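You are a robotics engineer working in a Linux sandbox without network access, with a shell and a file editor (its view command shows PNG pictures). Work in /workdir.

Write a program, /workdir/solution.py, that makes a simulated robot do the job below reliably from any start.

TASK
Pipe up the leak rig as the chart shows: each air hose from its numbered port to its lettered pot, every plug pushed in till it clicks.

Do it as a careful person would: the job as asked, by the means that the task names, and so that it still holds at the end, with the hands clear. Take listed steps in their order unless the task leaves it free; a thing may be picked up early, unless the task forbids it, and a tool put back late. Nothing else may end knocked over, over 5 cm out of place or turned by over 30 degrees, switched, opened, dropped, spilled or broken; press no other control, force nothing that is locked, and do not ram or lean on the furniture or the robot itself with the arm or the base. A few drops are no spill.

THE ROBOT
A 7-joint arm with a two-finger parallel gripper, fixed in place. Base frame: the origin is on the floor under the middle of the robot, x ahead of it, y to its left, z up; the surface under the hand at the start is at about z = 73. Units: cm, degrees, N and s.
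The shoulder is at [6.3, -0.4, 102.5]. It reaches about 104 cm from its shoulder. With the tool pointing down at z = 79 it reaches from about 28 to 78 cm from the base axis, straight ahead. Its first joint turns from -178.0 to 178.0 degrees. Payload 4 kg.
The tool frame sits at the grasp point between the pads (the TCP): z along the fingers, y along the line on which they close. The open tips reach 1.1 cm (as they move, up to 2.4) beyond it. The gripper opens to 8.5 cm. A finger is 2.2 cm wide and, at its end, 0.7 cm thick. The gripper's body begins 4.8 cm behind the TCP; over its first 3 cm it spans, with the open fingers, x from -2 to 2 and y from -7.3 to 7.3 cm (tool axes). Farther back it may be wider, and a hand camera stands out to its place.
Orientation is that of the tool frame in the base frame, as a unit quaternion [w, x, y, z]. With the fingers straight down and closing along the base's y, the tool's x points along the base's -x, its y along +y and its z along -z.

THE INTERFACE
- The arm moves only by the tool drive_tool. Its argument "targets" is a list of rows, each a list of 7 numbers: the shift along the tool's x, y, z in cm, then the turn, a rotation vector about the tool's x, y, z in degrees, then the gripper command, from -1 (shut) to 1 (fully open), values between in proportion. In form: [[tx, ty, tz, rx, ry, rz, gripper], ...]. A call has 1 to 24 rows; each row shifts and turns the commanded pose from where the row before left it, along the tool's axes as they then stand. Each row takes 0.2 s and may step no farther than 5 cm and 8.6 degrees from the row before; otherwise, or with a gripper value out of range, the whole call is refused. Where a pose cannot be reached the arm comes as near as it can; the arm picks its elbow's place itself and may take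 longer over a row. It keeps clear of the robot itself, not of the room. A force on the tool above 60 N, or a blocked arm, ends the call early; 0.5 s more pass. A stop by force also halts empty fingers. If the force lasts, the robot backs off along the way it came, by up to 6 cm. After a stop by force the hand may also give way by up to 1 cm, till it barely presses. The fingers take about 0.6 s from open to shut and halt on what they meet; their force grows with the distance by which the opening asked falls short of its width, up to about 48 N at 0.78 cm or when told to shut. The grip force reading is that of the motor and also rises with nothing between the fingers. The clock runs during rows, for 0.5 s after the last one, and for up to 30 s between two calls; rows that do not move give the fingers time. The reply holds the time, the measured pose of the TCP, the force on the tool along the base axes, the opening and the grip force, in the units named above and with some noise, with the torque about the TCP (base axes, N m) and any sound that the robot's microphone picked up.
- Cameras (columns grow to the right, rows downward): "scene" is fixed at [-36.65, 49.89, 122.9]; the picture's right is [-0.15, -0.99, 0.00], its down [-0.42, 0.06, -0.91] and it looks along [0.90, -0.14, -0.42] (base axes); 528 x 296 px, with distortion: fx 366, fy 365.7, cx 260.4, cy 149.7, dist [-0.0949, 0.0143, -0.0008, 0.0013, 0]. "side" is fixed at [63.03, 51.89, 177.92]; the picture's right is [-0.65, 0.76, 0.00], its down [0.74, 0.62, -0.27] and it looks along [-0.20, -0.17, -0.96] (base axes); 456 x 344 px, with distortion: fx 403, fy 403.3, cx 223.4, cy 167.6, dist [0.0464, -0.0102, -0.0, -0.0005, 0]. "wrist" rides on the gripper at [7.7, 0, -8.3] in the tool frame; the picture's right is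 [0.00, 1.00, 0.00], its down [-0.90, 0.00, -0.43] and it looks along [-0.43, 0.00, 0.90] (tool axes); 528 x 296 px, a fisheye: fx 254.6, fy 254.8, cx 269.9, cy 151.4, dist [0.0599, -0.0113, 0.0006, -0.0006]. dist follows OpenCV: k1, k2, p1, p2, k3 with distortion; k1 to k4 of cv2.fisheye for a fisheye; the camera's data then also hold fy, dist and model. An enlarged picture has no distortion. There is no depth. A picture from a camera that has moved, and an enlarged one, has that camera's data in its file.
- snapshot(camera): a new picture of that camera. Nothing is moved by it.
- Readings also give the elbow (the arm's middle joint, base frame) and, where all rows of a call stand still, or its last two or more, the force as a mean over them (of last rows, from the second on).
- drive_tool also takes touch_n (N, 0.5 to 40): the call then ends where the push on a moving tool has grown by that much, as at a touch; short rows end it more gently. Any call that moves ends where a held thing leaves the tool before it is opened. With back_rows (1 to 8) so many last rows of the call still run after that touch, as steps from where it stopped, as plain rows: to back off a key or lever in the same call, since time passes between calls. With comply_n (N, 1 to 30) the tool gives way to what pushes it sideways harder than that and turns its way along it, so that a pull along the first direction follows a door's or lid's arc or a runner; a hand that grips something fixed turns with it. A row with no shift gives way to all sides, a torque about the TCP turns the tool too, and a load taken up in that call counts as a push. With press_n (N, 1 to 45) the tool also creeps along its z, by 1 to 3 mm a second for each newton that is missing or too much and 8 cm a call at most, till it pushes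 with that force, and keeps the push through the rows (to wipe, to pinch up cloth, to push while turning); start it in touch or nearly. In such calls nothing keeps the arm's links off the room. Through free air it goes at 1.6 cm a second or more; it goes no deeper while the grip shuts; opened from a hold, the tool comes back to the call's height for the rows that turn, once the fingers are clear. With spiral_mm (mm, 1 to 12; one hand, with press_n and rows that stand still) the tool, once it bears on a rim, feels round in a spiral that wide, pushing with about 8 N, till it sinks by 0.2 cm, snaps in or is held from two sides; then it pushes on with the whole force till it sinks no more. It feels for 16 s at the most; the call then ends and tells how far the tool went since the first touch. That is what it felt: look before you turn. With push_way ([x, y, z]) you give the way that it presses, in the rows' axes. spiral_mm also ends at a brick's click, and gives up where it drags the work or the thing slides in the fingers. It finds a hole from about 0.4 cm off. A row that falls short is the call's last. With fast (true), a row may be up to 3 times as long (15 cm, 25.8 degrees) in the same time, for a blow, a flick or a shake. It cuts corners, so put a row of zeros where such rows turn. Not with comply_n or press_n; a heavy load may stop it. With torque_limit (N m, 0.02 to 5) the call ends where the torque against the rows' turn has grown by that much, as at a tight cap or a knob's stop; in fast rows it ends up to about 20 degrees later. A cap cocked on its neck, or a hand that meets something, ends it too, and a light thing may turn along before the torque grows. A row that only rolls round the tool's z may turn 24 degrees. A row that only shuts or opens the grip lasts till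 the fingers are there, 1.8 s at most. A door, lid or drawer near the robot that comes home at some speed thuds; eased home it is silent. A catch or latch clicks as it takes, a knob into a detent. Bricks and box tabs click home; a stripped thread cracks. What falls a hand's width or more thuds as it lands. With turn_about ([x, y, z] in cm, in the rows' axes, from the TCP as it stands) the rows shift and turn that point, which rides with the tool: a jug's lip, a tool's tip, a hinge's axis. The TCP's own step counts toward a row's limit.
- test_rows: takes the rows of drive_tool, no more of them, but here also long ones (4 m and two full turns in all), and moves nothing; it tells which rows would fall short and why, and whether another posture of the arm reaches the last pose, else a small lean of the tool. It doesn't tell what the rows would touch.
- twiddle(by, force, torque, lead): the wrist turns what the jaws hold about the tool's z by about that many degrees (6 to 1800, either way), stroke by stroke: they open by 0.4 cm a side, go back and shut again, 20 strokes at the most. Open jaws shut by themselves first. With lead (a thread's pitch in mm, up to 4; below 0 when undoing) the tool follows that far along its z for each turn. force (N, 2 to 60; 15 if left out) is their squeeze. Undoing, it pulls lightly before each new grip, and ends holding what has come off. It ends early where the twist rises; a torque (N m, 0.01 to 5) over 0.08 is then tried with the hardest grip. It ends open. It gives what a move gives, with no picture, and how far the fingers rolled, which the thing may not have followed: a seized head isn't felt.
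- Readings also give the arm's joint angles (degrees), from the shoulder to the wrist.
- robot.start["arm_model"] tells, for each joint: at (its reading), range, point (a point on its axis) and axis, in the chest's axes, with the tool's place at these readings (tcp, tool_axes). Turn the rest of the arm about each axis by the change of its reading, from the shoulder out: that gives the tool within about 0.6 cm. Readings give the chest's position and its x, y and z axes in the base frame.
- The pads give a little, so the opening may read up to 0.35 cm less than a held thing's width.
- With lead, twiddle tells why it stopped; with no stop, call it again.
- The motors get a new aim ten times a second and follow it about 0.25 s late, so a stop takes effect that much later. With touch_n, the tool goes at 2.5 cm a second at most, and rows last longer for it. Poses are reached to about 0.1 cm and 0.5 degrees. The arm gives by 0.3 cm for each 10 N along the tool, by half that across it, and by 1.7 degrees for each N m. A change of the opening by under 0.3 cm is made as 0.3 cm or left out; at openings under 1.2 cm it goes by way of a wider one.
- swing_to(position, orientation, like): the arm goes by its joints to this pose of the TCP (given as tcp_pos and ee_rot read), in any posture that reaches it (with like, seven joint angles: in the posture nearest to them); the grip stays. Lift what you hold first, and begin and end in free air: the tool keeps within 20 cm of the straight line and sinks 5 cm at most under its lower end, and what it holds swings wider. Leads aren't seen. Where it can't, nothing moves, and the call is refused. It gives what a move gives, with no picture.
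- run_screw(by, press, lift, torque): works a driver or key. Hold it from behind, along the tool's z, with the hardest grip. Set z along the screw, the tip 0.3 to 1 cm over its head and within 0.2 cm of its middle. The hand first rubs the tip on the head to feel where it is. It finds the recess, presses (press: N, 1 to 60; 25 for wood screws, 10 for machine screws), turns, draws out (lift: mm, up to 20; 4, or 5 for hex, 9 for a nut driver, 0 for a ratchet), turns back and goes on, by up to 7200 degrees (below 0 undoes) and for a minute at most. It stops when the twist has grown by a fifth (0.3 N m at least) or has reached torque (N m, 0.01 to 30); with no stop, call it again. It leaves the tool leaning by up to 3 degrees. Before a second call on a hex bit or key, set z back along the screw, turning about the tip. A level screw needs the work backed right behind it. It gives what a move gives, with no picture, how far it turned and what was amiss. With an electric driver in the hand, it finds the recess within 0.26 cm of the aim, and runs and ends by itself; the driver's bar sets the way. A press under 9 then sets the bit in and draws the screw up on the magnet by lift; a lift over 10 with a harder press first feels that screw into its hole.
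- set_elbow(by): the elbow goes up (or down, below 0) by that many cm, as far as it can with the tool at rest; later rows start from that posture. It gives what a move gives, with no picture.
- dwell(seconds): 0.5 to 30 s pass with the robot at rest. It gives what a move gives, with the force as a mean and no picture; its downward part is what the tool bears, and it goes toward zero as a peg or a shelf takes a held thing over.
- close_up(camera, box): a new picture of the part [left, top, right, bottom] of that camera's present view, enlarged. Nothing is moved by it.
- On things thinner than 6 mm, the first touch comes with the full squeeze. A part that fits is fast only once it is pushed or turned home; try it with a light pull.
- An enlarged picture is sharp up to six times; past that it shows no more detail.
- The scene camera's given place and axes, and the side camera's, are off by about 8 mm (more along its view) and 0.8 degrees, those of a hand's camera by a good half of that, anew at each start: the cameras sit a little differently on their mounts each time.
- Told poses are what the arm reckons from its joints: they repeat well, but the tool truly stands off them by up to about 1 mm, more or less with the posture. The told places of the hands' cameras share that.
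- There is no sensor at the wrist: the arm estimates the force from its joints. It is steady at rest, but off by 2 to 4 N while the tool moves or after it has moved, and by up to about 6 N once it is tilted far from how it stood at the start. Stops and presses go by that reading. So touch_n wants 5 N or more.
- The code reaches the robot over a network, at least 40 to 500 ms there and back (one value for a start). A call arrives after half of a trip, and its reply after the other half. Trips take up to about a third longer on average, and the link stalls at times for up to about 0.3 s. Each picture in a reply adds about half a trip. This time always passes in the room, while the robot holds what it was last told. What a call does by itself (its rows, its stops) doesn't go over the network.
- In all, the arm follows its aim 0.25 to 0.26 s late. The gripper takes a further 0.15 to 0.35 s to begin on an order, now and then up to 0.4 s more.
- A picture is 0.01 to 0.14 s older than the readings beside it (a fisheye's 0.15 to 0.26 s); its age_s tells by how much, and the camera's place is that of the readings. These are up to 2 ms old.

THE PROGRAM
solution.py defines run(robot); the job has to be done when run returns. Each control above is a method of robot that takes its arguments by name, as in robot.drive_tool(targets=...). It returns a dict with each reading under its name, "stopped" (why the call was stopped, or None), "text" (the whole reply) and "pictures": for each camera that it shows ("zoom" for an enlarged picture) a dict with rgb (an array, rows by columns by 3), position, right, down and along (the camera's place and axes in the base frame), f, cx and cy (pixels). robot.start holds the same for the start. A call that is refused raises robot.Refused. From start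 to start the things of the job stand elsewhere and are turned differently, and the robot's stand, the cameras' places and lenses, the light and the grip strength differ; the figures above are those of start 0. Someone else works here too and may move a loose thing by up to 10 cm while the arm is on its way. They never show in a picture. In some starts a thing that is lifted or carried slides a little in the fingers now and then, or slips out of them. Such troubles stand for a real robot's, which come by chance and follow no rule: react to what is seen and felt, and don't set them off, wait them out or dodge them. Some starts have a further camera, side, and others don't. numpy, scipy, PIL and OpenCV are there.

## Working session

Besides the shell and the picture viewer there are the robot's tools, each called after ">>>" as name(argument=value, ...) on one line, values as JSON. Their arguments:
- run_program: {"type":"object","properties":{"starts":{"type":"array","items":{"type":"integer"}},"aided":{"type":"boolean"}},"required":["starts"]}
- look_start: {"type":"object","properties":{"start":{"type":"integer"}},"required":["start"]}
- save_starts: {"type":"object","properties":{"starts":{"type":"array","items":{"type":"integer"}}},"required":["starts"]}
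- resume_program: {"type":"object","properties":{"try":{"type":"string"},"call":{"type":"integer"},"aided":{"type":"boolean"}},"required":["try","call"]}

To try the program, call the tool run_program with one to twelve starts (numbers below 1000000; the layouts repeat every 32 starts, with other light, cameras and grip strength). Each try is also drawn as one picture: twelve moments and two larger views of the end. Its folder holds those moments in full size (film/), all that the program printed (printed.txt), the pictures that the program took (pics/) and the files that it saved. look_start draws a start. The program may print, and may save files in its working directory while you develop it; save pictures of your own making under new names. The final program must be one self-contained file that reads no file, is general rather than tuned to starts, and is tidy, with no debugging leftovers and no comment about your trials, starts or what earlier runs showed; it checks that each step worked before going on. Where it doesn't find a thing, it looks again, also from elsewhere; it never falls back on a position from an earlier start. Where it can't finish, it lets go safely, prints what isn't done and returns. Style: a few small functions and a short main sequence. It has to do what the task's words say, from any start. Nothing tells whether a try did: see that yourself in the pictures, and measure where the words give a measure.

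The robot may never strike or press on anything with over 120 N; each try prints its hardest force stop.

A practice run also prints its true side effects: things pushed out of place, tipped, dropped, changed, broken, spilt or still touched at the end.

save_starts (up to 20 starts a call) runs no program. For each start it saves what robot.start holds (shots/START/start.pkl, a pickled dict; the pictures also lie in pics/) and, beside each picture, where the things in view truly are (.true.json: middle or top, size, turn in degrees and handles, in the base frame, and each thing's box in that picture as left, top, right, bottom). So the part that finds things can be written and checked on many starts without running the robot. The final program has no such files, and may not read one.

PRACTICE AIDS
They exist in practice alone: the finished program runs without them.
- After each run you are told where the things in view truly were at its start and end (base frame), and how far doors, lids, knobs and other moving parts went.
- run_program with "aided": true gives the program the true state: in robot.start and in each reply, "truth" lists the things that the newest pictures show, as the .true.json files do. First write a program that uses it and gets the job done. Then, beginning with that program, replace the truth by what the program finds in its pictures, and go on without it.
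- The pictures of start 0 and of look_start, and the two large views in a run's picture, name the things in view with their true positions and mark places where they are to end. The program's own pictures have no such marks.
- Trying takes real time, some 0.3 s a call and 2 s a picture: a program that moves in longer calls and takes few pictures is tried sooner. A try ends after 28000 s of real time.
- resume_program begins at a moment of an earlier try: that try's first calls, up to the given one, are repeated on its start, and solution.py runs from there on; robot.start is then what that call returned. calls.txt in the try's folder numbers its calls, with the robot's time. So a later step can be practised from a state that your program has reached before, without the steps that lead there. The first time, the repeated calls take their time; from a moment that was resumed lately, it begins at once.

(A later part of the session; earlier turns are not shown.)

```bash
cd /workdir && cat src/c_see.py
```

```text
# ---------------------------------------------------------------- seeing

class View:
    """An enlarged picture of the wrist camera, with the tool's pose when it was taken."""

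    def __init__(self, picture, tcp, tool, opening):
        self.rgb = picture["rgb"].astype(np.float32)
        self.f, self.centre = picture["f"], np.array([picture["cx"], picture["cy"]])
        self.tcp, self.tool, self.opening = tcp, tool, opening
        self.told = np.array(picture["position"]), frame(np.array(picture["along"]), np.array(picture["right"]))
        self.position, self.axes = self.told

    def corrected(self, error):
        """Allow for the way the camera sits on its mount: a shift and a turn in the tool frame."""
        self.position = self.told[0] + self.tool @ error[:3]
        self.axes = turn(self.tool @ error[3:]) @ self.told[1]
        return self

    def project(self, points):
        local = (points - self.position) @ self.axes
        return local[..., :2] / np.maximum(local[..., 2:], 0.1) * self.f + self.centre

    def ray(self, pixels):
        flat = (pixels - self.centre) / self.f
        return unit(np.concatenate([flat, np.ones_like(flat[..., :1])], axis=-1) @ self.axes.T)

    def on_level(self, pixels, height):
        ray = self.ray(pixels)
        return self.position + ray * (height - self.position[2]) / ray[..., 2:]

    def scale(self, points):
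        """Pixels to a cm at these points."""
        return self.f / np.maximum((points - self.position) @ self.axes[:, 2], 0.1)

    def sample(self, image, points, outside=0.0):
        """The image's values where the points show."""
        x, y = np.moveaxis(np.rint(self.project(points)).astype(int), -1, 0)
        inside = (x >= 0) & (y >= 0) & (x < image.shape[1]) & (y < image.shape[0])
        values = image[y * inside, x * inside].astype(np.float32)
        values[~inside] = outside
        return values

    @cached_property
    def balanced(self):
        """The picture relative to its paler half, which takes out brightness and colour cast."""
        pixels = self.rgb[::4, ::4].reshape(-1, 3)
        lowest = pixels.min(axis=1)
        return cv2.GaussianBlur(self.rgb, (0, 0), 0.6) / np.median(pixels[lowest >= np.percentile(lowest, 60)], axis=0)

    @cached_property
    def paint(self):
        """For each hose colour, for brass and for teal: how far each pixel has it, from 0 to 1."""
        red, green, blue = np.moveaxis(self.balanced + 0.04, -1, 0)
        brass = ramp(red / blue, 1.2, 1.6) * ramp(green / blue, 1.15, 1.4) * ramp(red / green, 0.9, 1.05)
        most, least = self.balanced.max(axis=-1), self.balanced.min(axis=-1)
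        return {"red": ramp(red / green, 1.35, 1.85) * ramp(green / blue, 1.7, 1.4),
                "yellow": brass, "brass": brass,
                "green": ramp(green / red, 1.1, 1.45) * ramp(green / blue, 1.08, 1.35),
                "blue": ramp(blue / red, 1.15, 1.55) * ramp(blue / green, 1.08, 1.28),
                "black": ramp(most, 0.68, 0.45) * ramp(most - least, 0.17, 0.1),
                "teal": ramp(green / red, 1.25, 1.5) * ramp(blue / green, 1.35, 1.25) * ramp(blue / green, 0.9, 1.0)}

    @cached_property
    def clear(self):
        """1 where the fingers don't hide the scene."""
        mask, spheres = np.ones(self.rgb.shape[:2], np.uint8), hand_spheres(self.opening)
        for side in (-1, 1):
            finger = spheres[(spheres[:, 1] * side > 0) & (spheres[:, 2] > -3)]
            corners = (finger[:, None, :3] + grid(*[(-1, 1)] * 3) * finger[:, None, 3:]).reshape(-1, 3)
            corners[:, 2] = np.minimum(corners[:, 2], 2.5 - 1.1 * (self.opening / FULL_OPENING) ** 3)
            pixels = self.project(corners @ self.tool.T + self.tcp).clip(-3000, 3000)
            cv2.fillConvexPoly(mask, cv2.convexHull(pixels.astype(np.int32)), 0)
        return mask


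def ramp(value, low, high):
    return np.clip((value - low) / (high - low), 0, 1)


def rings(view):
    """The pixels of the holes that have a brass ring round them."""
    red, green, blue = np.moveaxis(view.rgb + 4, -1, 0)
    brass = (np.minimum(red, green * 1.15) - blue) / red
    found = []
    for level in np.median(brass) + np.array([0.25, 0.33, 0.41]):
        contours, links = cv2.findContours((brass > level).astype(np.uint8), cv2.RETR_CCOMP, cv2.CHAIN_APPROX_NONE)
        for contour in (c for i, c in enumerate(contours) if links[0, i, 3] < 0 and len(c) >= 14):
            (x, y), size, _ = cv2.fitEllipse(contour)
            if min(size) < max(5, max(size) / 1.7) or cv2.contourArea(contour) < 0.7 * size[0] * size[1]:
                continue
            rows, columns = np.ogrid[:red.shape[0], :red.shape[1]]
            rows, columns = np.nonzero(np.hypot(columns - x, rows - y) < 0.37 * max(size))
            values = red[rows, columns]
            bright = np.percentile(values, 85)
            dark = np.clip(0.8 * bright - values, 0, 0.3 * bright)
            if dark.sum() > 0.03 * bright * len(values):
                hole = np.array([columns @ dark, rows @ dark]) / dark.sum()
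                if norm(hole - (x, y)) < 0.12 * max(size) and all(norm(hole - other) > 4 for other in found):
                    found.append(hole)
    return np.reshape(found, (-1, 2))


def match_rig(view, table):
    """The rig's origin and bearing from the pattern of its rings in one picture, or None."""
    model, holes = np.array(list(SOCKETS.values())), rings(view)
    if len(holes) < 7:
        return None
    levels = view.on_level(holes[:, None], table + model[:, 2:])
    best = (6.0, None)
    for i, j, k in product(range(len(holes)), range(len(holes)), (0, 1, 2, 5, 6, 7)):
        step = levels[j, k + 2] - levels[i, k]
        if abs(norm(step) - 12) < 0.8:
            axes = frame(UP, step)
            origin = (levels[i, k] + levels[j, k + 2]) / 2 - axes @ model[k + 1]
            misses = norm(levels - (model @ axes.T + origin)).min(axis=0)
            score = np.clip(1 - (misses / 1.5) ** 2, 0, 1).sum() + 0.5 * unit(origin * [1, 1, 0]) @ axes[:, 1]
            if score > best[0]:
                best = (score, (origin, axes))
    return best[1]


def find_rig(arm, bench):
    """Look down from high up, first where the hand is and then farther round."""
    first = bearing(arm.tcp)
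    for radius, offset in product((58, 45, 70), (0, 28, -28, 56, -56, 84, -84)):
        spot = heading(first + offset) * radius + UP * bench.origin[2]
        view = arm.look(spot, 0.2 * unit(spot * [1, 1, 0]) - UP, 50, 32)
        match = view and match_rig(view, bench.origin[2])
        if match:
            (bench.origin, bench.axes), bench.found = match, True
            return
    raise Trouble("the rig was not found")


def measure_rig(arm, bench):
    """Fit the rig's pose, and the camera's error, to the rings seen from several sides."""
    model, sightings = np.array(list(SOCKETS.values())), []
    for x, y, distance, roll in ((0, 0.1, 34, 90), (0.5, 0.1, 32, 0), (0, 0.6, 30, 90), (-0.5, 0.1, 32, 180),
                                 (0, 0, 28, 220), (0, 0.3, 38, -30), (0, -0.2, 28, 10)):
        view = arm.look(bench.world([0, 6.5, 5]), bench.axes @ [x, y, -1], distance, 17,
                        roll + bearing(bench.axes[:, 0]))
        for hole in rings(view) if view else []:
            misses = norm(view.project(bench.world(model)) - hole) / view.scale(bench.world(model))
            if misses.min() < 2.2:
                sightings.append((view, model[misses.argmin()], hole))
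    if len(sightings) < 25:
        raise Trouble("too few of the rig's sockets were seen")

    def errors(x):
        rows = []
        for view, socket, hole in sightings:
            point = frame(UP, heading(x[3])) @ socket + x[:3]
            rows.append((view.corrected(x[4:]).project(point) - hole) / view.scale(point))
        return np.append(rows, x[4:] * 0.02)
    fit = least_squares(errors, [*bench.origin, bearing(bench.axes[:, 0]), *np.zeros(6)], loss="soft_l1", f_scale=0.03)
    bench.origin, bench.axes, arm.camera_error = fit.x[:3], frame(UP, heading(fit.x[3])), fit.x[4:]
    note("rig", fit.x.round(3), len(sightings), np.median(np.abs(fit.fun)), np.abs(fit.fun).max())
    if np.median(np.abs(fit.fun)) > 0.06:
        raise Trouble("the sockets seen don't fit the rig")


def board_axes(bearings):
    along = heading(bearings)
    lean = np.radians(CHART_LEAN)
    return frame(np.cross(along, UP) * np.cos(lean) + UP * np.sin(lean), along)


def match_chart(view, bench):
    """The pose of the board that fits its teal header, white face and ten dots best, and how well."""
    teal, pale = view.paint["teal"], ramp(view.balanced.min(axis=-1), 0.5, 0.75)
    span = np.linspace(-20.3, 20.3, 9)
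    marks = [(teal, grid(span, (27.4, 30.0)), 1), (1 - teal, grid(span, (26.2, 31.3)), 0.5),
             (1 - teal, grid((-21.7, 21.7), (27.6, 29.8)), 0.5), (pale, grid(span, (1.6, 26.2)), 0.7),
             (1 - pale, np.array(list(CHART_DOTS.values())), 1)]
    best = np.append(bench.world([0, 32, 0])[:2], bearing(bench.axes[:, 0]))
    for reach, step, swivel, blur in ((36, 2, 44, 5), (3, 0.5, 6, 2), (0.8, 0.2, 1.6, 1)):
        shifts = np.arange(-reach, reach + step / 2, step)
        poses = best + grid(shifts, shifts, np.arange(-swivel, swivel + step, 2 * step))
        origins, axes = np.insert(poses[:, :2], 2, bench.origin[2], axis=1), board_axes(poses[:, 2])
        score = 0
        for image, spots, weight in marks:
            points = spots @ axes[..., :2].transpose(0, 2, 1) + origins[:, None]
            shown = view.sample(view.clear, points)
            values = view.sample(cv2.GaussianBlur(image, (0, 0), blur), points) * shown
            score += weight * values.sum(axis=1) / (0.8 * shown.sum(axis=1) + 0.2 * len(spots))
        best = poses[score.argmax()]
    return (origins[score.argmax()], axes[score.argmax()]), score.max() / sum(mark[2] for mark in marks)


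def read_dots(view, chart):
    """For each colour the port and the pot that its line joins, or None if the dots aren't plain."""
    dots = chart[0] + np.array(list(CHART_DOTS.values())) @ chart[1][:, :2].T
    around = dots[:, None] + grid(*[(-0.3, 0, 0.3)] * 2) @ chart[1][:, :2].T
    shares = np.array([view.sample(view.paint[colour] * view.clear, around).mean(axis=1) for colour in COLOURS])
    ends = [[name for name, best, share in zip(CHART_DOTS, shares.argmax(axis=0), row) if best == i and share > 0.5]
            for i, row in enumerate(shares)]
    if all(len(pair) == 2 and pair[0].isdigit() and pair[1].isalpha() for pair in ends):
        return dict(zip(COLOURS, ends))
    return None


def find_chart(arm, bench):
    """Look behind the rig for the chart's board."""
    for x, slope in product((-5, -30, 20), (0.7, 1.1)):
        view = arm.look(bench.world([x, 36, 12]), bench.axes @ [0, 1, -slope], 58, 38, bearing(bench.axes[:, 1]))
        chart, score = match_chart(view, bench) if view else (None, 0)
        if score > 0.75:
            bench.chart = chart
            return
    raise Trouble("the chart was not found")


def read_chart(arm, bench):
    """Which port and pot each hose joins."""
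    for distance, slope, side in ((52, 0.3, 0), (46, 0.6, 0), (52, 0.3, 0.4), (52, 0.3, -0.4), (60, 0.8, 0)):
        origin, axes = bench.chart
        view = arm.look(origin + axes @ [-2, 15, 0], axes @ [side, 0, -1] - slope * UP, distance, 28, bearing(axes[:, 1]))
        chart, score = match_chart(view, bench) if view else (None, 0)
        routes = score > 0.8 and read_dots(view, chart)
        if routes:
            bench.chart = chart
            return routes
    raise Trouble("the chart could not be read")


def silhouette(origin, rays, centre, axis, blur):
    """How far each ray meets a plug's colour and its brass; centre and axis may hold several poses."""
    offset, cosine = centre - origin, axis @ rays.T
    sine = np.sqrt(np.clip(1 - cosine ** 2, 1e-3, 1))
    aside = np.abs(np.cross(axis, offset) @ rays.T) / sine
    along = (cosine * (offset @ rays.T) - np.sum(axis * offset, axis=-1, keepdims=True)) / sine

    def part(start, end, radius):
        rim = np.sqrt(np.clip(radius ** 2 - aside ** 2, 0, None)) * np.abs(cosine)
        inside = np.minimum(radius - aside, rim + np.minimum(end * sine - along, along - start * sine))
        return ramp(inside, -blur, blur)
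    barrel, away = part(BACK, FRONT, BARREL_RADIUS), cosine > 0
    nose = np.maximum(part(FRONT, TIP - 0.15, NOSE_RADIUS), part(FRONT, TIP, 0.2)) * (1 - barrel * away)
    hose = part(TAIL - 1.4, TAIL, 0.22)
    tail = part(TAIL, BACK, 0.36) * (1 - np.where(away, hose, barrel))
    brass = np.maximum(nose, tail)
    return np.maximum(barrel, hose) * (1 - brass), brass


class Patch:
    """The pixels round a plug in one view."""

    def __init__(self, view, colour, spacing, centre, axis=None):
        steps = np.arange(-4, 4, spacing)
        points = centre + grid(steps, steps) @ view.axes[:, :2].T
        if axis is not None:
            points = points[norm(across(across(points - centre, view.axes[:, 2]), unit(across(axis, view.axes[:, 2])))) < 1.5]
        points = points[(view.sample(view.clear, points) > 0) & (norm(points - centre) < 4)]
        self.origin, self.rays, self.area = view.position, view.ray(np.rint(view.project(points))), spacing ** 2
        blur = spacing * view.scale(centre) / 2
        self.seen = [view.sample(cv2.GaussianBlur(view.paint[name], (0, 0), blur), points) for name in (colour, "brass")]
        self.blur, self.like_brass = spacing * 1.1, colour == "yellow"

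    def expected(self, centre, axis):
        colour, brass = silhouette(self.origin, self.rays, centre, axis, self.blur)
        return (colour + brass,) * 2 if self.like_brass else (colour, brass)

    def errors(self, centre, axis):
        return np.concatenate([(expected - seen) * weight for expected, seen, weight
                               in zip(self.expected(centre, axis), self.seen, (1.0, 1.5))], axis=-1)

    def agreement(self, centre, axis):
        """Areas seen and expected: of the colour, of the brass, and of a bare margin round the plug."""
        colour, brass = silhouette(self.origin, self.rays, centre, axis, 0.02)
        margin = (sum(silhouette(self.origin, self.rays, centre, axis, 0.5)) > 0) & (colour + brass == 0)
        return np.array([[colour @ self.seen[0], brass @ self.seen[1], margin @ (1 - self.seen[0])],
                         [colour.sum(), brass.sum(), margin.sum()]]) * self.area


def quality(patches, centre, axis):
    """From 0 to 1: how well a plug at this pose shows in the patches."""
    seen, expected = sum(patch.agreement(centre, axis) for patch in patches)
    return np.prod(ramp(seen / (expected + 0.05), np.array([0.45, 0.1, 0.1]), np.array([0.93, 0.7, 0.85])))


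def fit_plug(views, plug, stiffness=0.1, spacings=(0.16, 0.07)):
    """Move a plug's pose till its outline fits the views; the stiffness holds it to where it was."""
    sideways = frame(plug.axis, np.cross(plug.axis, [0.36, 0.48, 0.8]))[:, :2]
    x = np.zeros(5)

    def pose(x):
        return plug.centre + x[:3], unit(plug.axis + sideways @ x[3:] / 2)
    for spacing in spacings:
        patches = [Patch(view, plug.colour, spacing, *pose(x)) for view in views]
        x = least_squares(lambda x: np.concatenate([*[p.errors(*pose(x)) * spacing for p in patches], x * stiffness]),
                          x, max_nfev=15, ftol=1e-4).x
    return Plug(plug.colour, *pose(x), quality(patches, *pose(x)))


def plug_at(views, colour, middle):
    """The plug whose barrel has its middle about here."""
    axes = np.vstack([heading(np.arange(0, 360, 12 / np.cos(tilt))) * np.cos(tilt) + UP * np.sin(tilt)
                      for tilt in np.radians([-84, -66, -48, -30, -14, 0, 20, 45])])
    centres = middle - axes * (FRONT + BACK) / 2
    cost = sum(np.sum(Patch(view, colour, 0.3, middle).errors(centres, axes) ** 2, axis=1) for view in views)
    best = fit_plug(views, Plug(colour, centres[cost.argmin()], axes[cost.argmin()], 0), spacings=(0.16,))
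    return fit_plug(views, best) if best.quality > 0.1 else best


def depths(view, colour, pixels_per_cm):
    """For each pixel: how far it lies inside (above 0) or outside the slim things of that colour."""
    mask = ((view.paint[colour] > 0.5) & (view.clear > 0)).astype(np.uint8)
    size = int(3.8 * pixels_per_cm) | 1
    mask -= cv2.morphologyEx(mask, cv2.MORPH_OPEN, np.ones((size, size), np.uint8))
    mask = cv2.morphologyEx(mask, cv2.MORPH_CLOSE, np.ones((3, 3), np.uint8))
    return cv2.distanceTransform(mask, cv2.DIST_L2, 5) - cv2.distanceTransform(1 - mask, cv2.DIST_L2, 5)


def plugs_among(views, bench, colour, cores):
    """The plugs that explain the points at which the views show something thick."""
    fits = []
    while len(cores) and len(fits) < 12:
        middle = cores[cKDTree(cores).query_ball_point(cores, 0.9, return_length=True).argmax()]
        plug = plug_at(views, colour, middle)
        room = bench.distance(plug.centre + np.outer([BACK, FRONT, TIP], plug.axis)) - [0.4, 0.4, -0.3]
        fits.append(plug._replace(quality=plug.quality * (room.min() > 0)))
        taken = norm(cores - middle) < 0.8
        if fits[-1].quality > 0.8:
            taken |= (norm(across(cores - plug.centre, plug.axis)) < 1.0) & (norm(cores - plug.centre) < 2.6)
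        cores = cores[~taken]
    plugs = []
    for plug in sorted(fits, key=lambda fit: -fit.quality):
        if plug.quality > 0.4 and all(norm(plug.centre - other.centre) > 1.3 for other in plugs):
            plugs.append(plug)
    return plugs[:2]


def hose_points(bench, colour, points):
    """Those points that lie on the table or, for a hose that is plugged in, hang together as a piece of it."""
    keep = points[:, 2] < bench.origin[2] + 2
    if colour in bench.seated.values() and len(points):
        tree = cKDTree(points)
        labels = connected_components(tree.sparse_distance_matrix(tree, 0.75))[1]
        keep |= np.bincount(labels)[labels] > 80
    return points[keep & (bench.distance(points) > 0.15)]


def read_scene(views, bench, spot, field, wanted):
    """The loose plugs of the wanted colours round the spot; the bench learns where all hoses run."""
    steps = np.arange(-field, field, 0.4)
    voxels = grid(steps, steps, np.arange(0.3, 22 if bench.seated else 9, 0.4))
    voxels = voxels[norm(voxels[:, :2]) < field] + [*spot[:2], bench.origin[2]]
    visible = np.array([view.sample(view.clear, voxels) > 0 for view in views])
    voxels, visible = voxels[visible.sum(axis=0) >= 2], visible[:, visible.sum(axis=0) >= 2]
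    depth = np.array([view.sample(np.dstack([depths(view, colour, view.scale(spot)) for colour in COLOURS]), voxels).T
                      / view.scale(voxels) for view in views])
    plugs = []
    for colour, inside in zip(COLOURS, depth.transpose(1, 0, 2)):
        near = voxels[np.all(visible & (inside > -0.15), axis=0)]
        known = bench.hoses.get(colour, np.empty((0, 3)))
        unseen = ~np.all([view.sample(view.clear, known) for view in views], axis=0)
        bench.hoses[colour] = np.vstack([known[unseen | (norm((known - spot)[:, :2]) > field)],
                                         hose_points(bench, colour, near)])
        if colour in wanted:
            thick = np.where(visible, ramp(inside, 0.25, 0.55), 0.4)
            cores = voxels[(thick.mean(axis=0) > 0.6) & (np.sort(thick, axis=0)[-2] > 0.6)]
            plugs += plugs_among(views, bench, colour, cores[bench.distance(cores) > 0.4])
    return plugs


def scan(arm, bench, spot, field, wanted):
    """Look at a spot from three sides and return the loose plugs of the wanted colours."""
    away, views = bearing(spot - arm.chain.shoulder), []
    if arm.opening < FULL_OPENING:
        arm.grip(FULL_OPENING)
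    for angle, tilt in ((0, 0.55), (105, 0.35), (-105, 0.35), (60, 0.7), (-60, 0.7)):
        view = arm.look(spot, heading(away + angle) * tilt - UP, max(28, 1.8 * field), field)
        views += [view] if view else []
        if len(views) == 3:
            plugs = read_scene(views, bench, spot, field, wanted)
            bench.last_seen.update({plug.colour: plug.centre for plug in reversed(plugs)})
            return plugs
    return []


def survey(arm, bench):
    """Look either side of the rig for the hoses; where they lie, there is table."""
    for side in (-1, 1):
        scan(arm, bench, bench.world([side * 29, 7, 0]), 22, COLOURS)
    low = bench.soft()[bench.soft()[:, 2] < bench.origin[2] + 1]
    lying = low[cKDTree(low).query_ball_point(low, 1.0, return_length=True) > 4] if len(low) else low
    plate = bench.world(grid((-15.7, 15.7), (-4.9, 16.9), (0,)))
    bench.edges = ConvexHull(np.vstack([plate, bench.chart[0], lying])[:, :2]).equations


def find_plugs(arm, bench, colour):
    """The loose plugs of a hose: first where it was last seen, then all round the rig."""
    places = [(bench.world([x, y, 0]), 22) for x, y in ((0, 6), (-29, 7), (29, 7), (0, 26), (30, 28), (50, 8))]
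    last = bench.last_seen.get(colour)
    if last is not None:
        places = [(last, 13), (last, 22)] + sorted(places, key=lambda place: norm(place[0] - last))
    for spot, field in places:
        plugs = scan(arm, bench, spot, field, [colour])
        if plugs:
            return plugs
    raise Trouble(f"no loose {colour} plug was found")
```

```bash
cd /workdir && cat src/d_plan.py src/e_act.py
```

```text
# ---------------------------------------------------------------- planning

def hold_at(slant, depth):
    """A plug at a slant to the fingers, its axis that deep inside the pads' corner.

    Up to 60 degrees the barrel's front stands proud of the pads, so that the plug can be pushed home."""
    sine, cosine = np.sin(np.radians(slant)), np.cos(np.radians(slant))
    axis, back = np.array([sine, 0, cosine]), np.array([cosine, 0, -sine])
    corners = np.array([[-0.8, 0, 2.05], [0.8, 0, 2.05]])
    along = (corners @ axis).max() + 0.55 - FRONT if slant < 60 else 1.4 * cosine - (FRONT + BACK) / 2
    return Hold(axis * along + back * ((corners @ back).min() - 0.3 + depth), axis)


def tool_holding(hold, axis, side):
    """The tool's axes when the held plug points along the axis and the hand leans to that side of it."""
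    return frame(axis, side) @ frame(hold.axis, -UP).T


def way_out(tool):
    """As near to straight up as the fingers can go without brushing what is between them."""
    return unit(across(UP, tool[..., 1]))


def hand_costs(bench, tcp, tool, opening, soft, rises):
    """For hand poses, and those rises above them: the room from solid things, and the cost of brushing hoses."""
    spheres = hand_spheres(opening)
    centres = placed(spheres, tcp, tool) + np.reshape(rises, (-1, 1, 1, 1)) * way_out(tool)[:, None]
    room = (bench.distance(centres) - spheres[:, 3]).min(axis=(0, 2))
    brushed = np.zeros(len(tcp))
    brushed[room > 0] = bench.brushing(centres[:, room > 0], spheres[:, 3] + 0.3, soft).mean(axis=0)
    return room, brushed


def grasp_options(to_insert):
    """Holds, each with its opening and its cost: slanted ones to insert with, or any to move a plug with."""
    slants = (20, 28, 35, 42, 50) if to_insert else (60, 75, 90, 105, 120, 135)
    for slant, depth, opening in product(slants, (0.6, 1.0) if to_insert else (0.3, 0.6), (3.4, 2.6, 2.0)):
        hold = hold_at(slant, depth)
        cost = (abs(slant - 35) / 12 if to_insert else abs(slant - 90) / 40) + (1 - depth) + (3.4 - opening) ** 2 / 2
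        yield hold, opening, cost
        if not to_insert:
            yield Hold(*(np.array(hold) * [-1, -1, 1])), opening, cost


def best_grasp(arm, bench, plugs, to_insert):
    """The best way to take one of the plugs, or None."""
    options = []
    for plug in plugs:
        soft = bench.soft()
        offset = soft - plug.centre
        soft = soft[(norm(across(offset, plug.axis)) > 1.25) | (np.abs(offset @ plug.axis + 0.5) > 3.2)]
        rolls = np.array([0, 7, -7, 14, -14, *range(22, 345, 15)])
        sides = turn(np.outer(rolls, plug.axis)) @ unit(across(UP + 0.01 * bench.axes[:, 0], plug.axis))
        for hold, opening, cost in grasp_options(to_insert):
            tool = tool_holding(hold, plug.axis, sides)
            tool = tool[(tool[:, 2, 2] < -0.3) & (np.abs(tool[:, 2, 1]) < 0.75)]
            tcp = plug.centre - tool @ hold.centre
            room, brushed = hand_costs(bench, tcp, tool, opening, soft, (0, 0.7, 2, 4))
            pinched = bench.brushing(placed(hand_spheres(1.3)[:15], tcp, tool), np.full(15, 0.5), soft)
            costs = cost + 2 * (brushed + pinched) + 2 * np.abs(tool[:, 2, 1]) + 2 * (1 - plug.quality)
            options += [(plug, hold, opening, *option) for option in zip(*(v[room > 0.04] for v in (tcp, tool, costs)))]
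    options = sorted(options, key=lambda option: option[-1])[:250]
    if not options:
        return None
    best = arm.best_posture(*(np.array([option[i] for option in options]) for i in (3, 4, 5)), margin=None)
    return best and Grasp(*options[best[0]][:3], options[best[0]][4], best[1], best[2])


def crowding(bench, points, colour):
    """A cost for laying a hose along these points: near other hoses, solid things or the table's edge."""
    soft = bench.soft(without=colour)
    hoses = cKDTree(soft).query(points)[0] if len(soft) else np.inf
    return (np.clip(4 - hoses, 0, None) + np.clip(6 - bench.distance(points, table=False), 0, None)
            + 2 * np.clip(2 - bench.inland(points), 0, None)).mean(axis=-1)


def awkward_to_take(arm, bench, spots, axes, hold=hold_at(42, 0.6)):
    """A cost for holding plugs that lie at these spots."""
    tool = tool_holding(hold, axes, UP)
    tcp = spots - tool @ hold.centre
    room = hand_costs(bench, tcp + 0.3 * UP, tool, 3.4, [], (0,))[0]
    return 36 * np.clip(np.abs(arm.chain.stretch(tcp, tool) - 0.65) - 0.16, 0, None) + 6 * (room < 0.2)


def trailing_spot(arm, bench, colour, socket):
    """Where the far plug of a hose in this socket is to lie, and which way it points there."""
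    axes, anchor = heading(np.arange(0, 360, 7.5)), bench.socket(socket)
    foot = np.append(anchor[:2], bench.origin[2] + BARREL_RADIUS)
    corridor = foot + axes[:, None] * np.array([17, 20, 22, 24, 27])[:, None]
    overhead = anchor + axes[:, None] * np.array([4, 7, 10, 13])[:, None] + np.outer([6, 6, 4, 1], UP)
    costs = (crowding(bench, corridor, colour) + awkward_to_take(arm, bench, foot + 22 * axes, axes)
             + 0.3 * bench.brushing(overhead, np.full(4, 3.0), bench.soft(without=colour)))
    return foot + 22 * axes[costs.argmin()], axes[costs.argmin()]


def staging_spots(arm, bench, colour, hold):
    """Places and directions for laying a loose hose out within easy reach, best first, with their costs."""
    choice = grid(np.arange(-45, 46, 3), np.arange(-6, 25, 3), np.arange(0, 360, 20))
    spots, axes = bench.world(np.insert(choice[:, :2], 2, BARREL_RADIUS, axis=1)), heading(choice[:, 2])
    free = (bench.inland(spots) > 0) & (bench.distance(spots, table=False) > 4)
    spots, axes = spots[free], axes[free]
    corridor = spots[:, None] + axes[:, None] * np.array([2, 0, 0, -2, -5, -9, -13, -17])[:, None]
    costs = (crowding(bench, corridor, colour) + awkward_to_take(arm, bench, spots, axes)
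             + norm(spots - arm.tcp) / 60)
    order = np.argsort(costs + np.clip(awkward_to_take(arm, bench, spots, axes, hold) - 3, 0, None))[:60]
    return spots[order], axes[order], costs[order]


def best_insertion(arm, bench, hold, socket, hose_way):
    """The side to which the hand leans over a socket, and the posture a little above it."""
    leans = heading(np.arange(0, 360, 10))
    tool = tool_holding(hold, -UP, leans)
    tcp = bench.socket(socket) + UP * FRONT - tool @ hold.centre
    room, brushed = hand_costs(bench, tcp + 0.4 * UP, tool, 2.6, bench.soft(), (0, 2, 5))
    costs = np.where(room > 0, 0.8 * brushed, np.inf) + 2 * np.clip(leans @ hose_way + 0.3, 0, None) ** 2
    best = arm.best_posture(tcp + 4 * UP, tool, costs, margin=None)
    if best is None:
        raise Trouble(f"socket {socket} can't be reached with this hold")
    return leans[best[0]], best[1]


def hose_order(routes):
    """Hoses that keep to the middle come first; each starts at its outer end, so that the other trails clear."""
    def outward(name):
        return abs(SOCKETS[name][0]), name.isalpha()
    ends = {colour: sorted(pair, key=outward, reverse=True) for colour, pair in routes.items()}
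    return sorted(ends.items(), key=lambda item: (outward(item[1][0])[0], outward(routes[item[0]][1])[0]))


# ---------------------------------------------------------------- handling

def pick(arm, bench, grasp):
    """Take the plug, after a last look from just above it, and lift it a little."""
    plug, hold, tool = grasp.plug, grasp.hold, grasp.tool
    out, tcp = way_out(tool), plug.centre - tool @ hold.centre
    above = arm.chain.refine(np.tile(grasp.q, (2, 1)), tcp + np.outer([11, 4], out), tool, pull=0.02, steps=12)[0]
    arm.grip(3.6)
    arm.travel(above[0])
    arm.swing(above[1])
    seen = fit_plug([arm.picture_at(plug.centre, 4.5)], plug, stiffness=1.2)
    note("  last look", (seen.centre - plug.centre) @ tool, norm(seen.axis - plug.axis).round(3), seen.quality.round(2))
    if seen.quality < 0.25 or norm(seen.centre - plug.centre) > 0.8:
        raise Trouble("the plug is no longer where it was seen")
    tool = tool_holding(hold, seen.axis, -tool[:, 2])
    tcp = seen.centre - tool @ hold.centre
    tcp[2] = max(tcp[2], plug.centre[2] - (grasp.tool @ hold.centre)[2] - 0.03)
    arm.line(tcp + 2.5 * out, tool, grasp.opening, still=2)
    arm.line(tcp, touch_n=9)
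    short = (arm.tcp - tcp) @ out
    note("  short", short.round(2), arm.reply["stopped"], arm.force)
    if short > 0.4:
        raise Trouble("the fingers met something before they were round the plug")
    arm.grip(0)
    if abs(arm.width - 2 * BARREL_RADIUS) > 0.25:
        raise Trouble(f"the fingers closed to {arm.width} cm, which is not the plug alone")
    held = Hold((seen.centre - arm.tcp) @ arm.tool * [1, 0, 1], unit(seen.axis @ arm.tool * [1, 0, 1]))
    bench.hoses.pop(plug.colour, None)
    arm.line(tcp + 4 * out)
    arm.trail = [arm.q]
    return held


def look_at_hold(arm, colour, hold):
    """The plug's pose in the fingers as the camera shows it now."""
    view = arm.picture_at(arm.tcp + arm.tool @ hold.centre, 3.4)
    if arm.width < BARREL_RADIUS:
        raise Trouble("the plug slipped out of the fingers")
    expected = Plug(colour, arm.tcp + arm.tool @ hold.centre, arm.tool @ hold.axis, 0)
    seen = fit_plug([view], expected, stiffness=1.0, spacings=(0.3, 0.12, 0.05))
    found = Hold((seen.centre - arm.tcp) @ arm.tool, seen.axis @ arm.tool)
    note("  hold", found.centre - hold.centre, found.axis - hold.axis, seen.quality.round(2), true_offset(seen))
    return Hold(found.centre * [1, 0, 1], unit(found.axis * [1, 0, 1]))


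def hang_and_trail(arm, bench, hold, landing, target, goal):
    """Lift a loose hose clear, land its far plug, and draw it out from there to the target."""
    start = arm.tcp + arm.tool @ hold.centre
    crossing = bench.seated and bench.local(start)[0] * bench.local(landing)[0] < 0
    level = bench.origin[2] + (41 if crossing else 29)
    inward = 5 * unit((bench.origin - start) * [1, 1, 0])
    places = [start + 9 * UP, [*(start + inward)[:2], level], [*(start + landing)[:2] / 2, level],
              [*landing[:2], level], landing + 22 * UP, (landing + target) / 2 + 13 * UP, target]
    arm.carry(hold, np.array(places), (0, 0.25, 0.65, 1, 1, 1, 1), goal)


def arch_over(arm, hold, anchor, target, goal):
    """Take the plug of a hose that is fast at the anchor over to the target, within the hose's reach."""
    start = arm.tcp + arm.tool @ hold.centre
    places = [anchor + (end - anchor) * [share, share, 0] + rise * UP
              for end, share, rise in ((start, 0.8, 7), (start, 0.45, 16), (target, 0.45, 18), (target, 0.9, 11))]
    arm.carry(hold, np.array([*places, target]), (0.1, 0.45, 0.85, 1, 1), goal)


def let_go(arm, opening=3.0):
    """Take the load off, open the fingers, and draw the hand back and up."""
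    arm.trail = []
    arm.line(arm.tcp, arm.tool)
    arm.grip(max(opening, arm.opening))
    arm.line(arm.tcp - 3 * arm.tool[:, 2] + 1.5 * UP, touch_n=12)
    arm.line(arm.tcp + 8 * UP - 2 * arm.tool[:, 2], touch_n=12)


def put_back(arm):
    """After a step that failed: take a plug that is still held back the way it came, and let go."""
    if arm.trail and arm.width > BARREL_RADIUS:
        arm.line(arm.tcp + 2 * UP, arm.tool)
        for posture in reversed(arm.trail):
            arm.swing(posture)
        arm.line(arm.tcp - 3.8 * way_out(arm.tool), touch_n=8)
    let_go(arm)


def lay_down(arm, bench, colour, hold, anchor):
    """Lay the held plug on the table where it can be taken at a slant."""
    if anchor:
        spot, axis = trailing_spot(arm, bench, colour, anchor)
        axes = heading(bearing(axis) + np.arange(-60, 61, 15))
        spots, costs = np.tile(spot, (len(axes), 1)), 4 * (1 - axes @ axis)
    else:
        spots, axes, costs = staging_spots(arm, bench, colour, hold)
    tool = tool_holding(hold, axes, UP)
    tcp = spots - tool @ hold.centre
    room = hand_costs(bench, tcp + 1.5 * UP, tool, 2.6, [], (0,))[0]
    best = arm.best_posture(tcp + 4 * UP, tool, np.where(room > 0, 3 * costs, np.inf), margin=None)
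    if best is None:
        raise Trouble("there is no place to lay the plug down")
    i, goal, _ = best
    note("  lay at", bench.local(spots[i]), axes[i] @ bench.axes, costs[i], goal)
    if anchor:
        arch_over(arm, hold, bench.socket(anchor), spots[i] + 4 * UP, goal)
    else:
        hang_and_trail(arm, bench, hold, spots[i] - 17 * axes[i], spots[i] + 4 * UP, goal)
    arm.line(tcp[i], tool[i], touch_n=8)
    bench.last_seen[colour] = spots[i]
    let_go(arm, 2.6)


def push(arm, bench, hold, socket, tool):
    """Push straight down, giving way sideways; tell whether it clicked, and how deep the nose is."""
    arm.line(arm.aim[0], still=2)
    at_rest, arm.heard = arm.force, ""
    for _ in range(30):
        force = arm.force - at_rest
        depth = (bench.socket(socket) - arm.tcp - arm.tool @ (hold.centre + TIP * hold.axis))[2]
        note("   ", depth.round(2), force.round(1), arm.heard, arm.width)
        if "snap" in arm.heard or force[2] > 53 or depth > 1.7 or (force[2] > 12 and depth < 0.2):
            break
        step = 0.04 * force * [1, 1, 0] - UP * (0.2 if force[2] < 12 else 0.3)
        if not arm.line(arm.aim[0] + step, arm.aim[1] @ turn(turn_between(arm.tool, tool)), still=2):
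            break
    return "snap" in arm.heard, depth


def push_on_shoulder(arm, bench, hold, socket, tool):
    """Push a plug that stands in its socket home from behind, with the fingertips either side of its tail."""
    behind = Hold(np.array([0.9, 0, 2.2]) - BACK * hold.axis, hold.axis)
    home = bench.socket(socket) + FRONT * UP - tool @ behind.centre
    arm.line(arm.tcp, arm.tool)
    arm.grip(2.6)
    arm.line(home + 1.1 * UP, tool, touch_n=12)
    arm.grip(1.0)
    if push(arm, bench, behind, socket, tool)[0]:
        return True
    arm.line(arm.tcp, arm.tool)
    arm.grip(2.6)
    arm.line(bench.socket(socket) + (FRONT + 0.4) * UP - tool @ hold.centre, tool, touch_n=12)
    arm.grip(0)
    return False


def seat(arm, bench, colour, hold, socket, lean):
    """Feel the plug's nose into the socket and push it in till it clicks."""
    hold = look_at_hold(arm, colour, hold)
    tool = tool_holding(hold, -UP, lean)
    touching = bench.socket(socket) - tool @ (hold.centre + TIP * hold.axis)
    for x, y in ((0, 0), (0.3, 0), (-0.3, 0), (0, 0.25), (0, -0.25), (0.6, 0), (-0.6, 0)):
        arm.line(touching + x * lean + y * tool[:, 1] + 0.6 * UP, tool)
        arm.line(arm.aim[0] - 0.45 * UP)
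        clicked, depth = push(arm, bench, hold, socket, tool)
        if clicked or depth >= 0.2:
            break
        arm.line(arm.tcp + 0.6 * UP, tool)
    if not (clicked or depth >= 0.2 and push_on_shoulder(arm, bench, hold, socket, tool)):
        raise Trouble(f"the plug did not click into socket {socket}")
    bench.seated[socket] = colour
    let_go(arm)


def plug_in(arm, bench, colour, socket, anchor):
    """One go at putting a loose plug of this hose into the socket; it may only bring the plug within reach."""
    plugs = find_plugs(arm, bench, colour)
    grasp = best_grasp(arm, bench, plugs, to_insert=True)
    note(colour, socket, [(bench.local(p.centre), p.axis @ bench.axes, p.quality.round(2)) for p in plugs], show(grasp))
    if grasp is None or grasp.cost > 14:
        grasp = best_grasp(arm, bench, plugs, to_insert=False)
        note("  fetch", show(grasp))
        if grasp is None:
            raise Trouble(f"the {colour} plug can't be reached")
        lay_down(arm, bench, colour, pick(arm, bench, grasp), anchor)
        return
    hold = look_at_hold(arm, colour, pick(arm, bench, grasp))
    far_end = bench.socket(anchor) if anchor else trailing_spot(arm, bench, colour, socket)[0]
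    lean, goal = best_insertion(arm, bench, hold, socket, unit((far_end - bench.socket(socket)) * [1, 1, 0]))
    note("  lean", lean @ bench.axes, "far end", bench.local(far_end), goal)
    target = bench.socket(socket) + UP * (FRONT + 4)
    if anchor:
        arch_over(arm, hold, far_end, target, goal)
    else:
        hang_and_trail(arm, bench, hold, far_end, target, goal)
        bench.last_seen[colour] = far_end
    seat(arm, bench, colour, hold, socket, lean)


def connect(arm, bench, colour, sockets):
    for socket, anchor in zip(sockets, (None, sockets[0])):
        for _ in range(6):
            if socket in bench.seated:
                break
            try:
                plug_in(arm, bench, colour, socket, anchor)
            except Trouble as trouble:
                print(f"{colour} hose, socket {socket}: {trouble}")
                put_back(arm)
        if socket not in bench.seated:
            raise Trouble("gave up")
    scan(arm, bench, bench.world([0, 6.5, 9]), 19, [])


def look_round(arm, bench):
    find_rig(arm, bench)
    find_chart(arm, bench)
    measure_rig(arm, bench)
    routes = read_chart(arm, bench)
    survey(arm, bench)
    return routes


def run(robot):
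    bench = Bench(table=73.0)
    arm = Arm(robot, bench)
    try:
        for colour, sockets in hose_order(look_round(arm, bench)):
            connect(arm, bench, colour, sockets)
    except Trouble as trouble:
        print(trouble)
```

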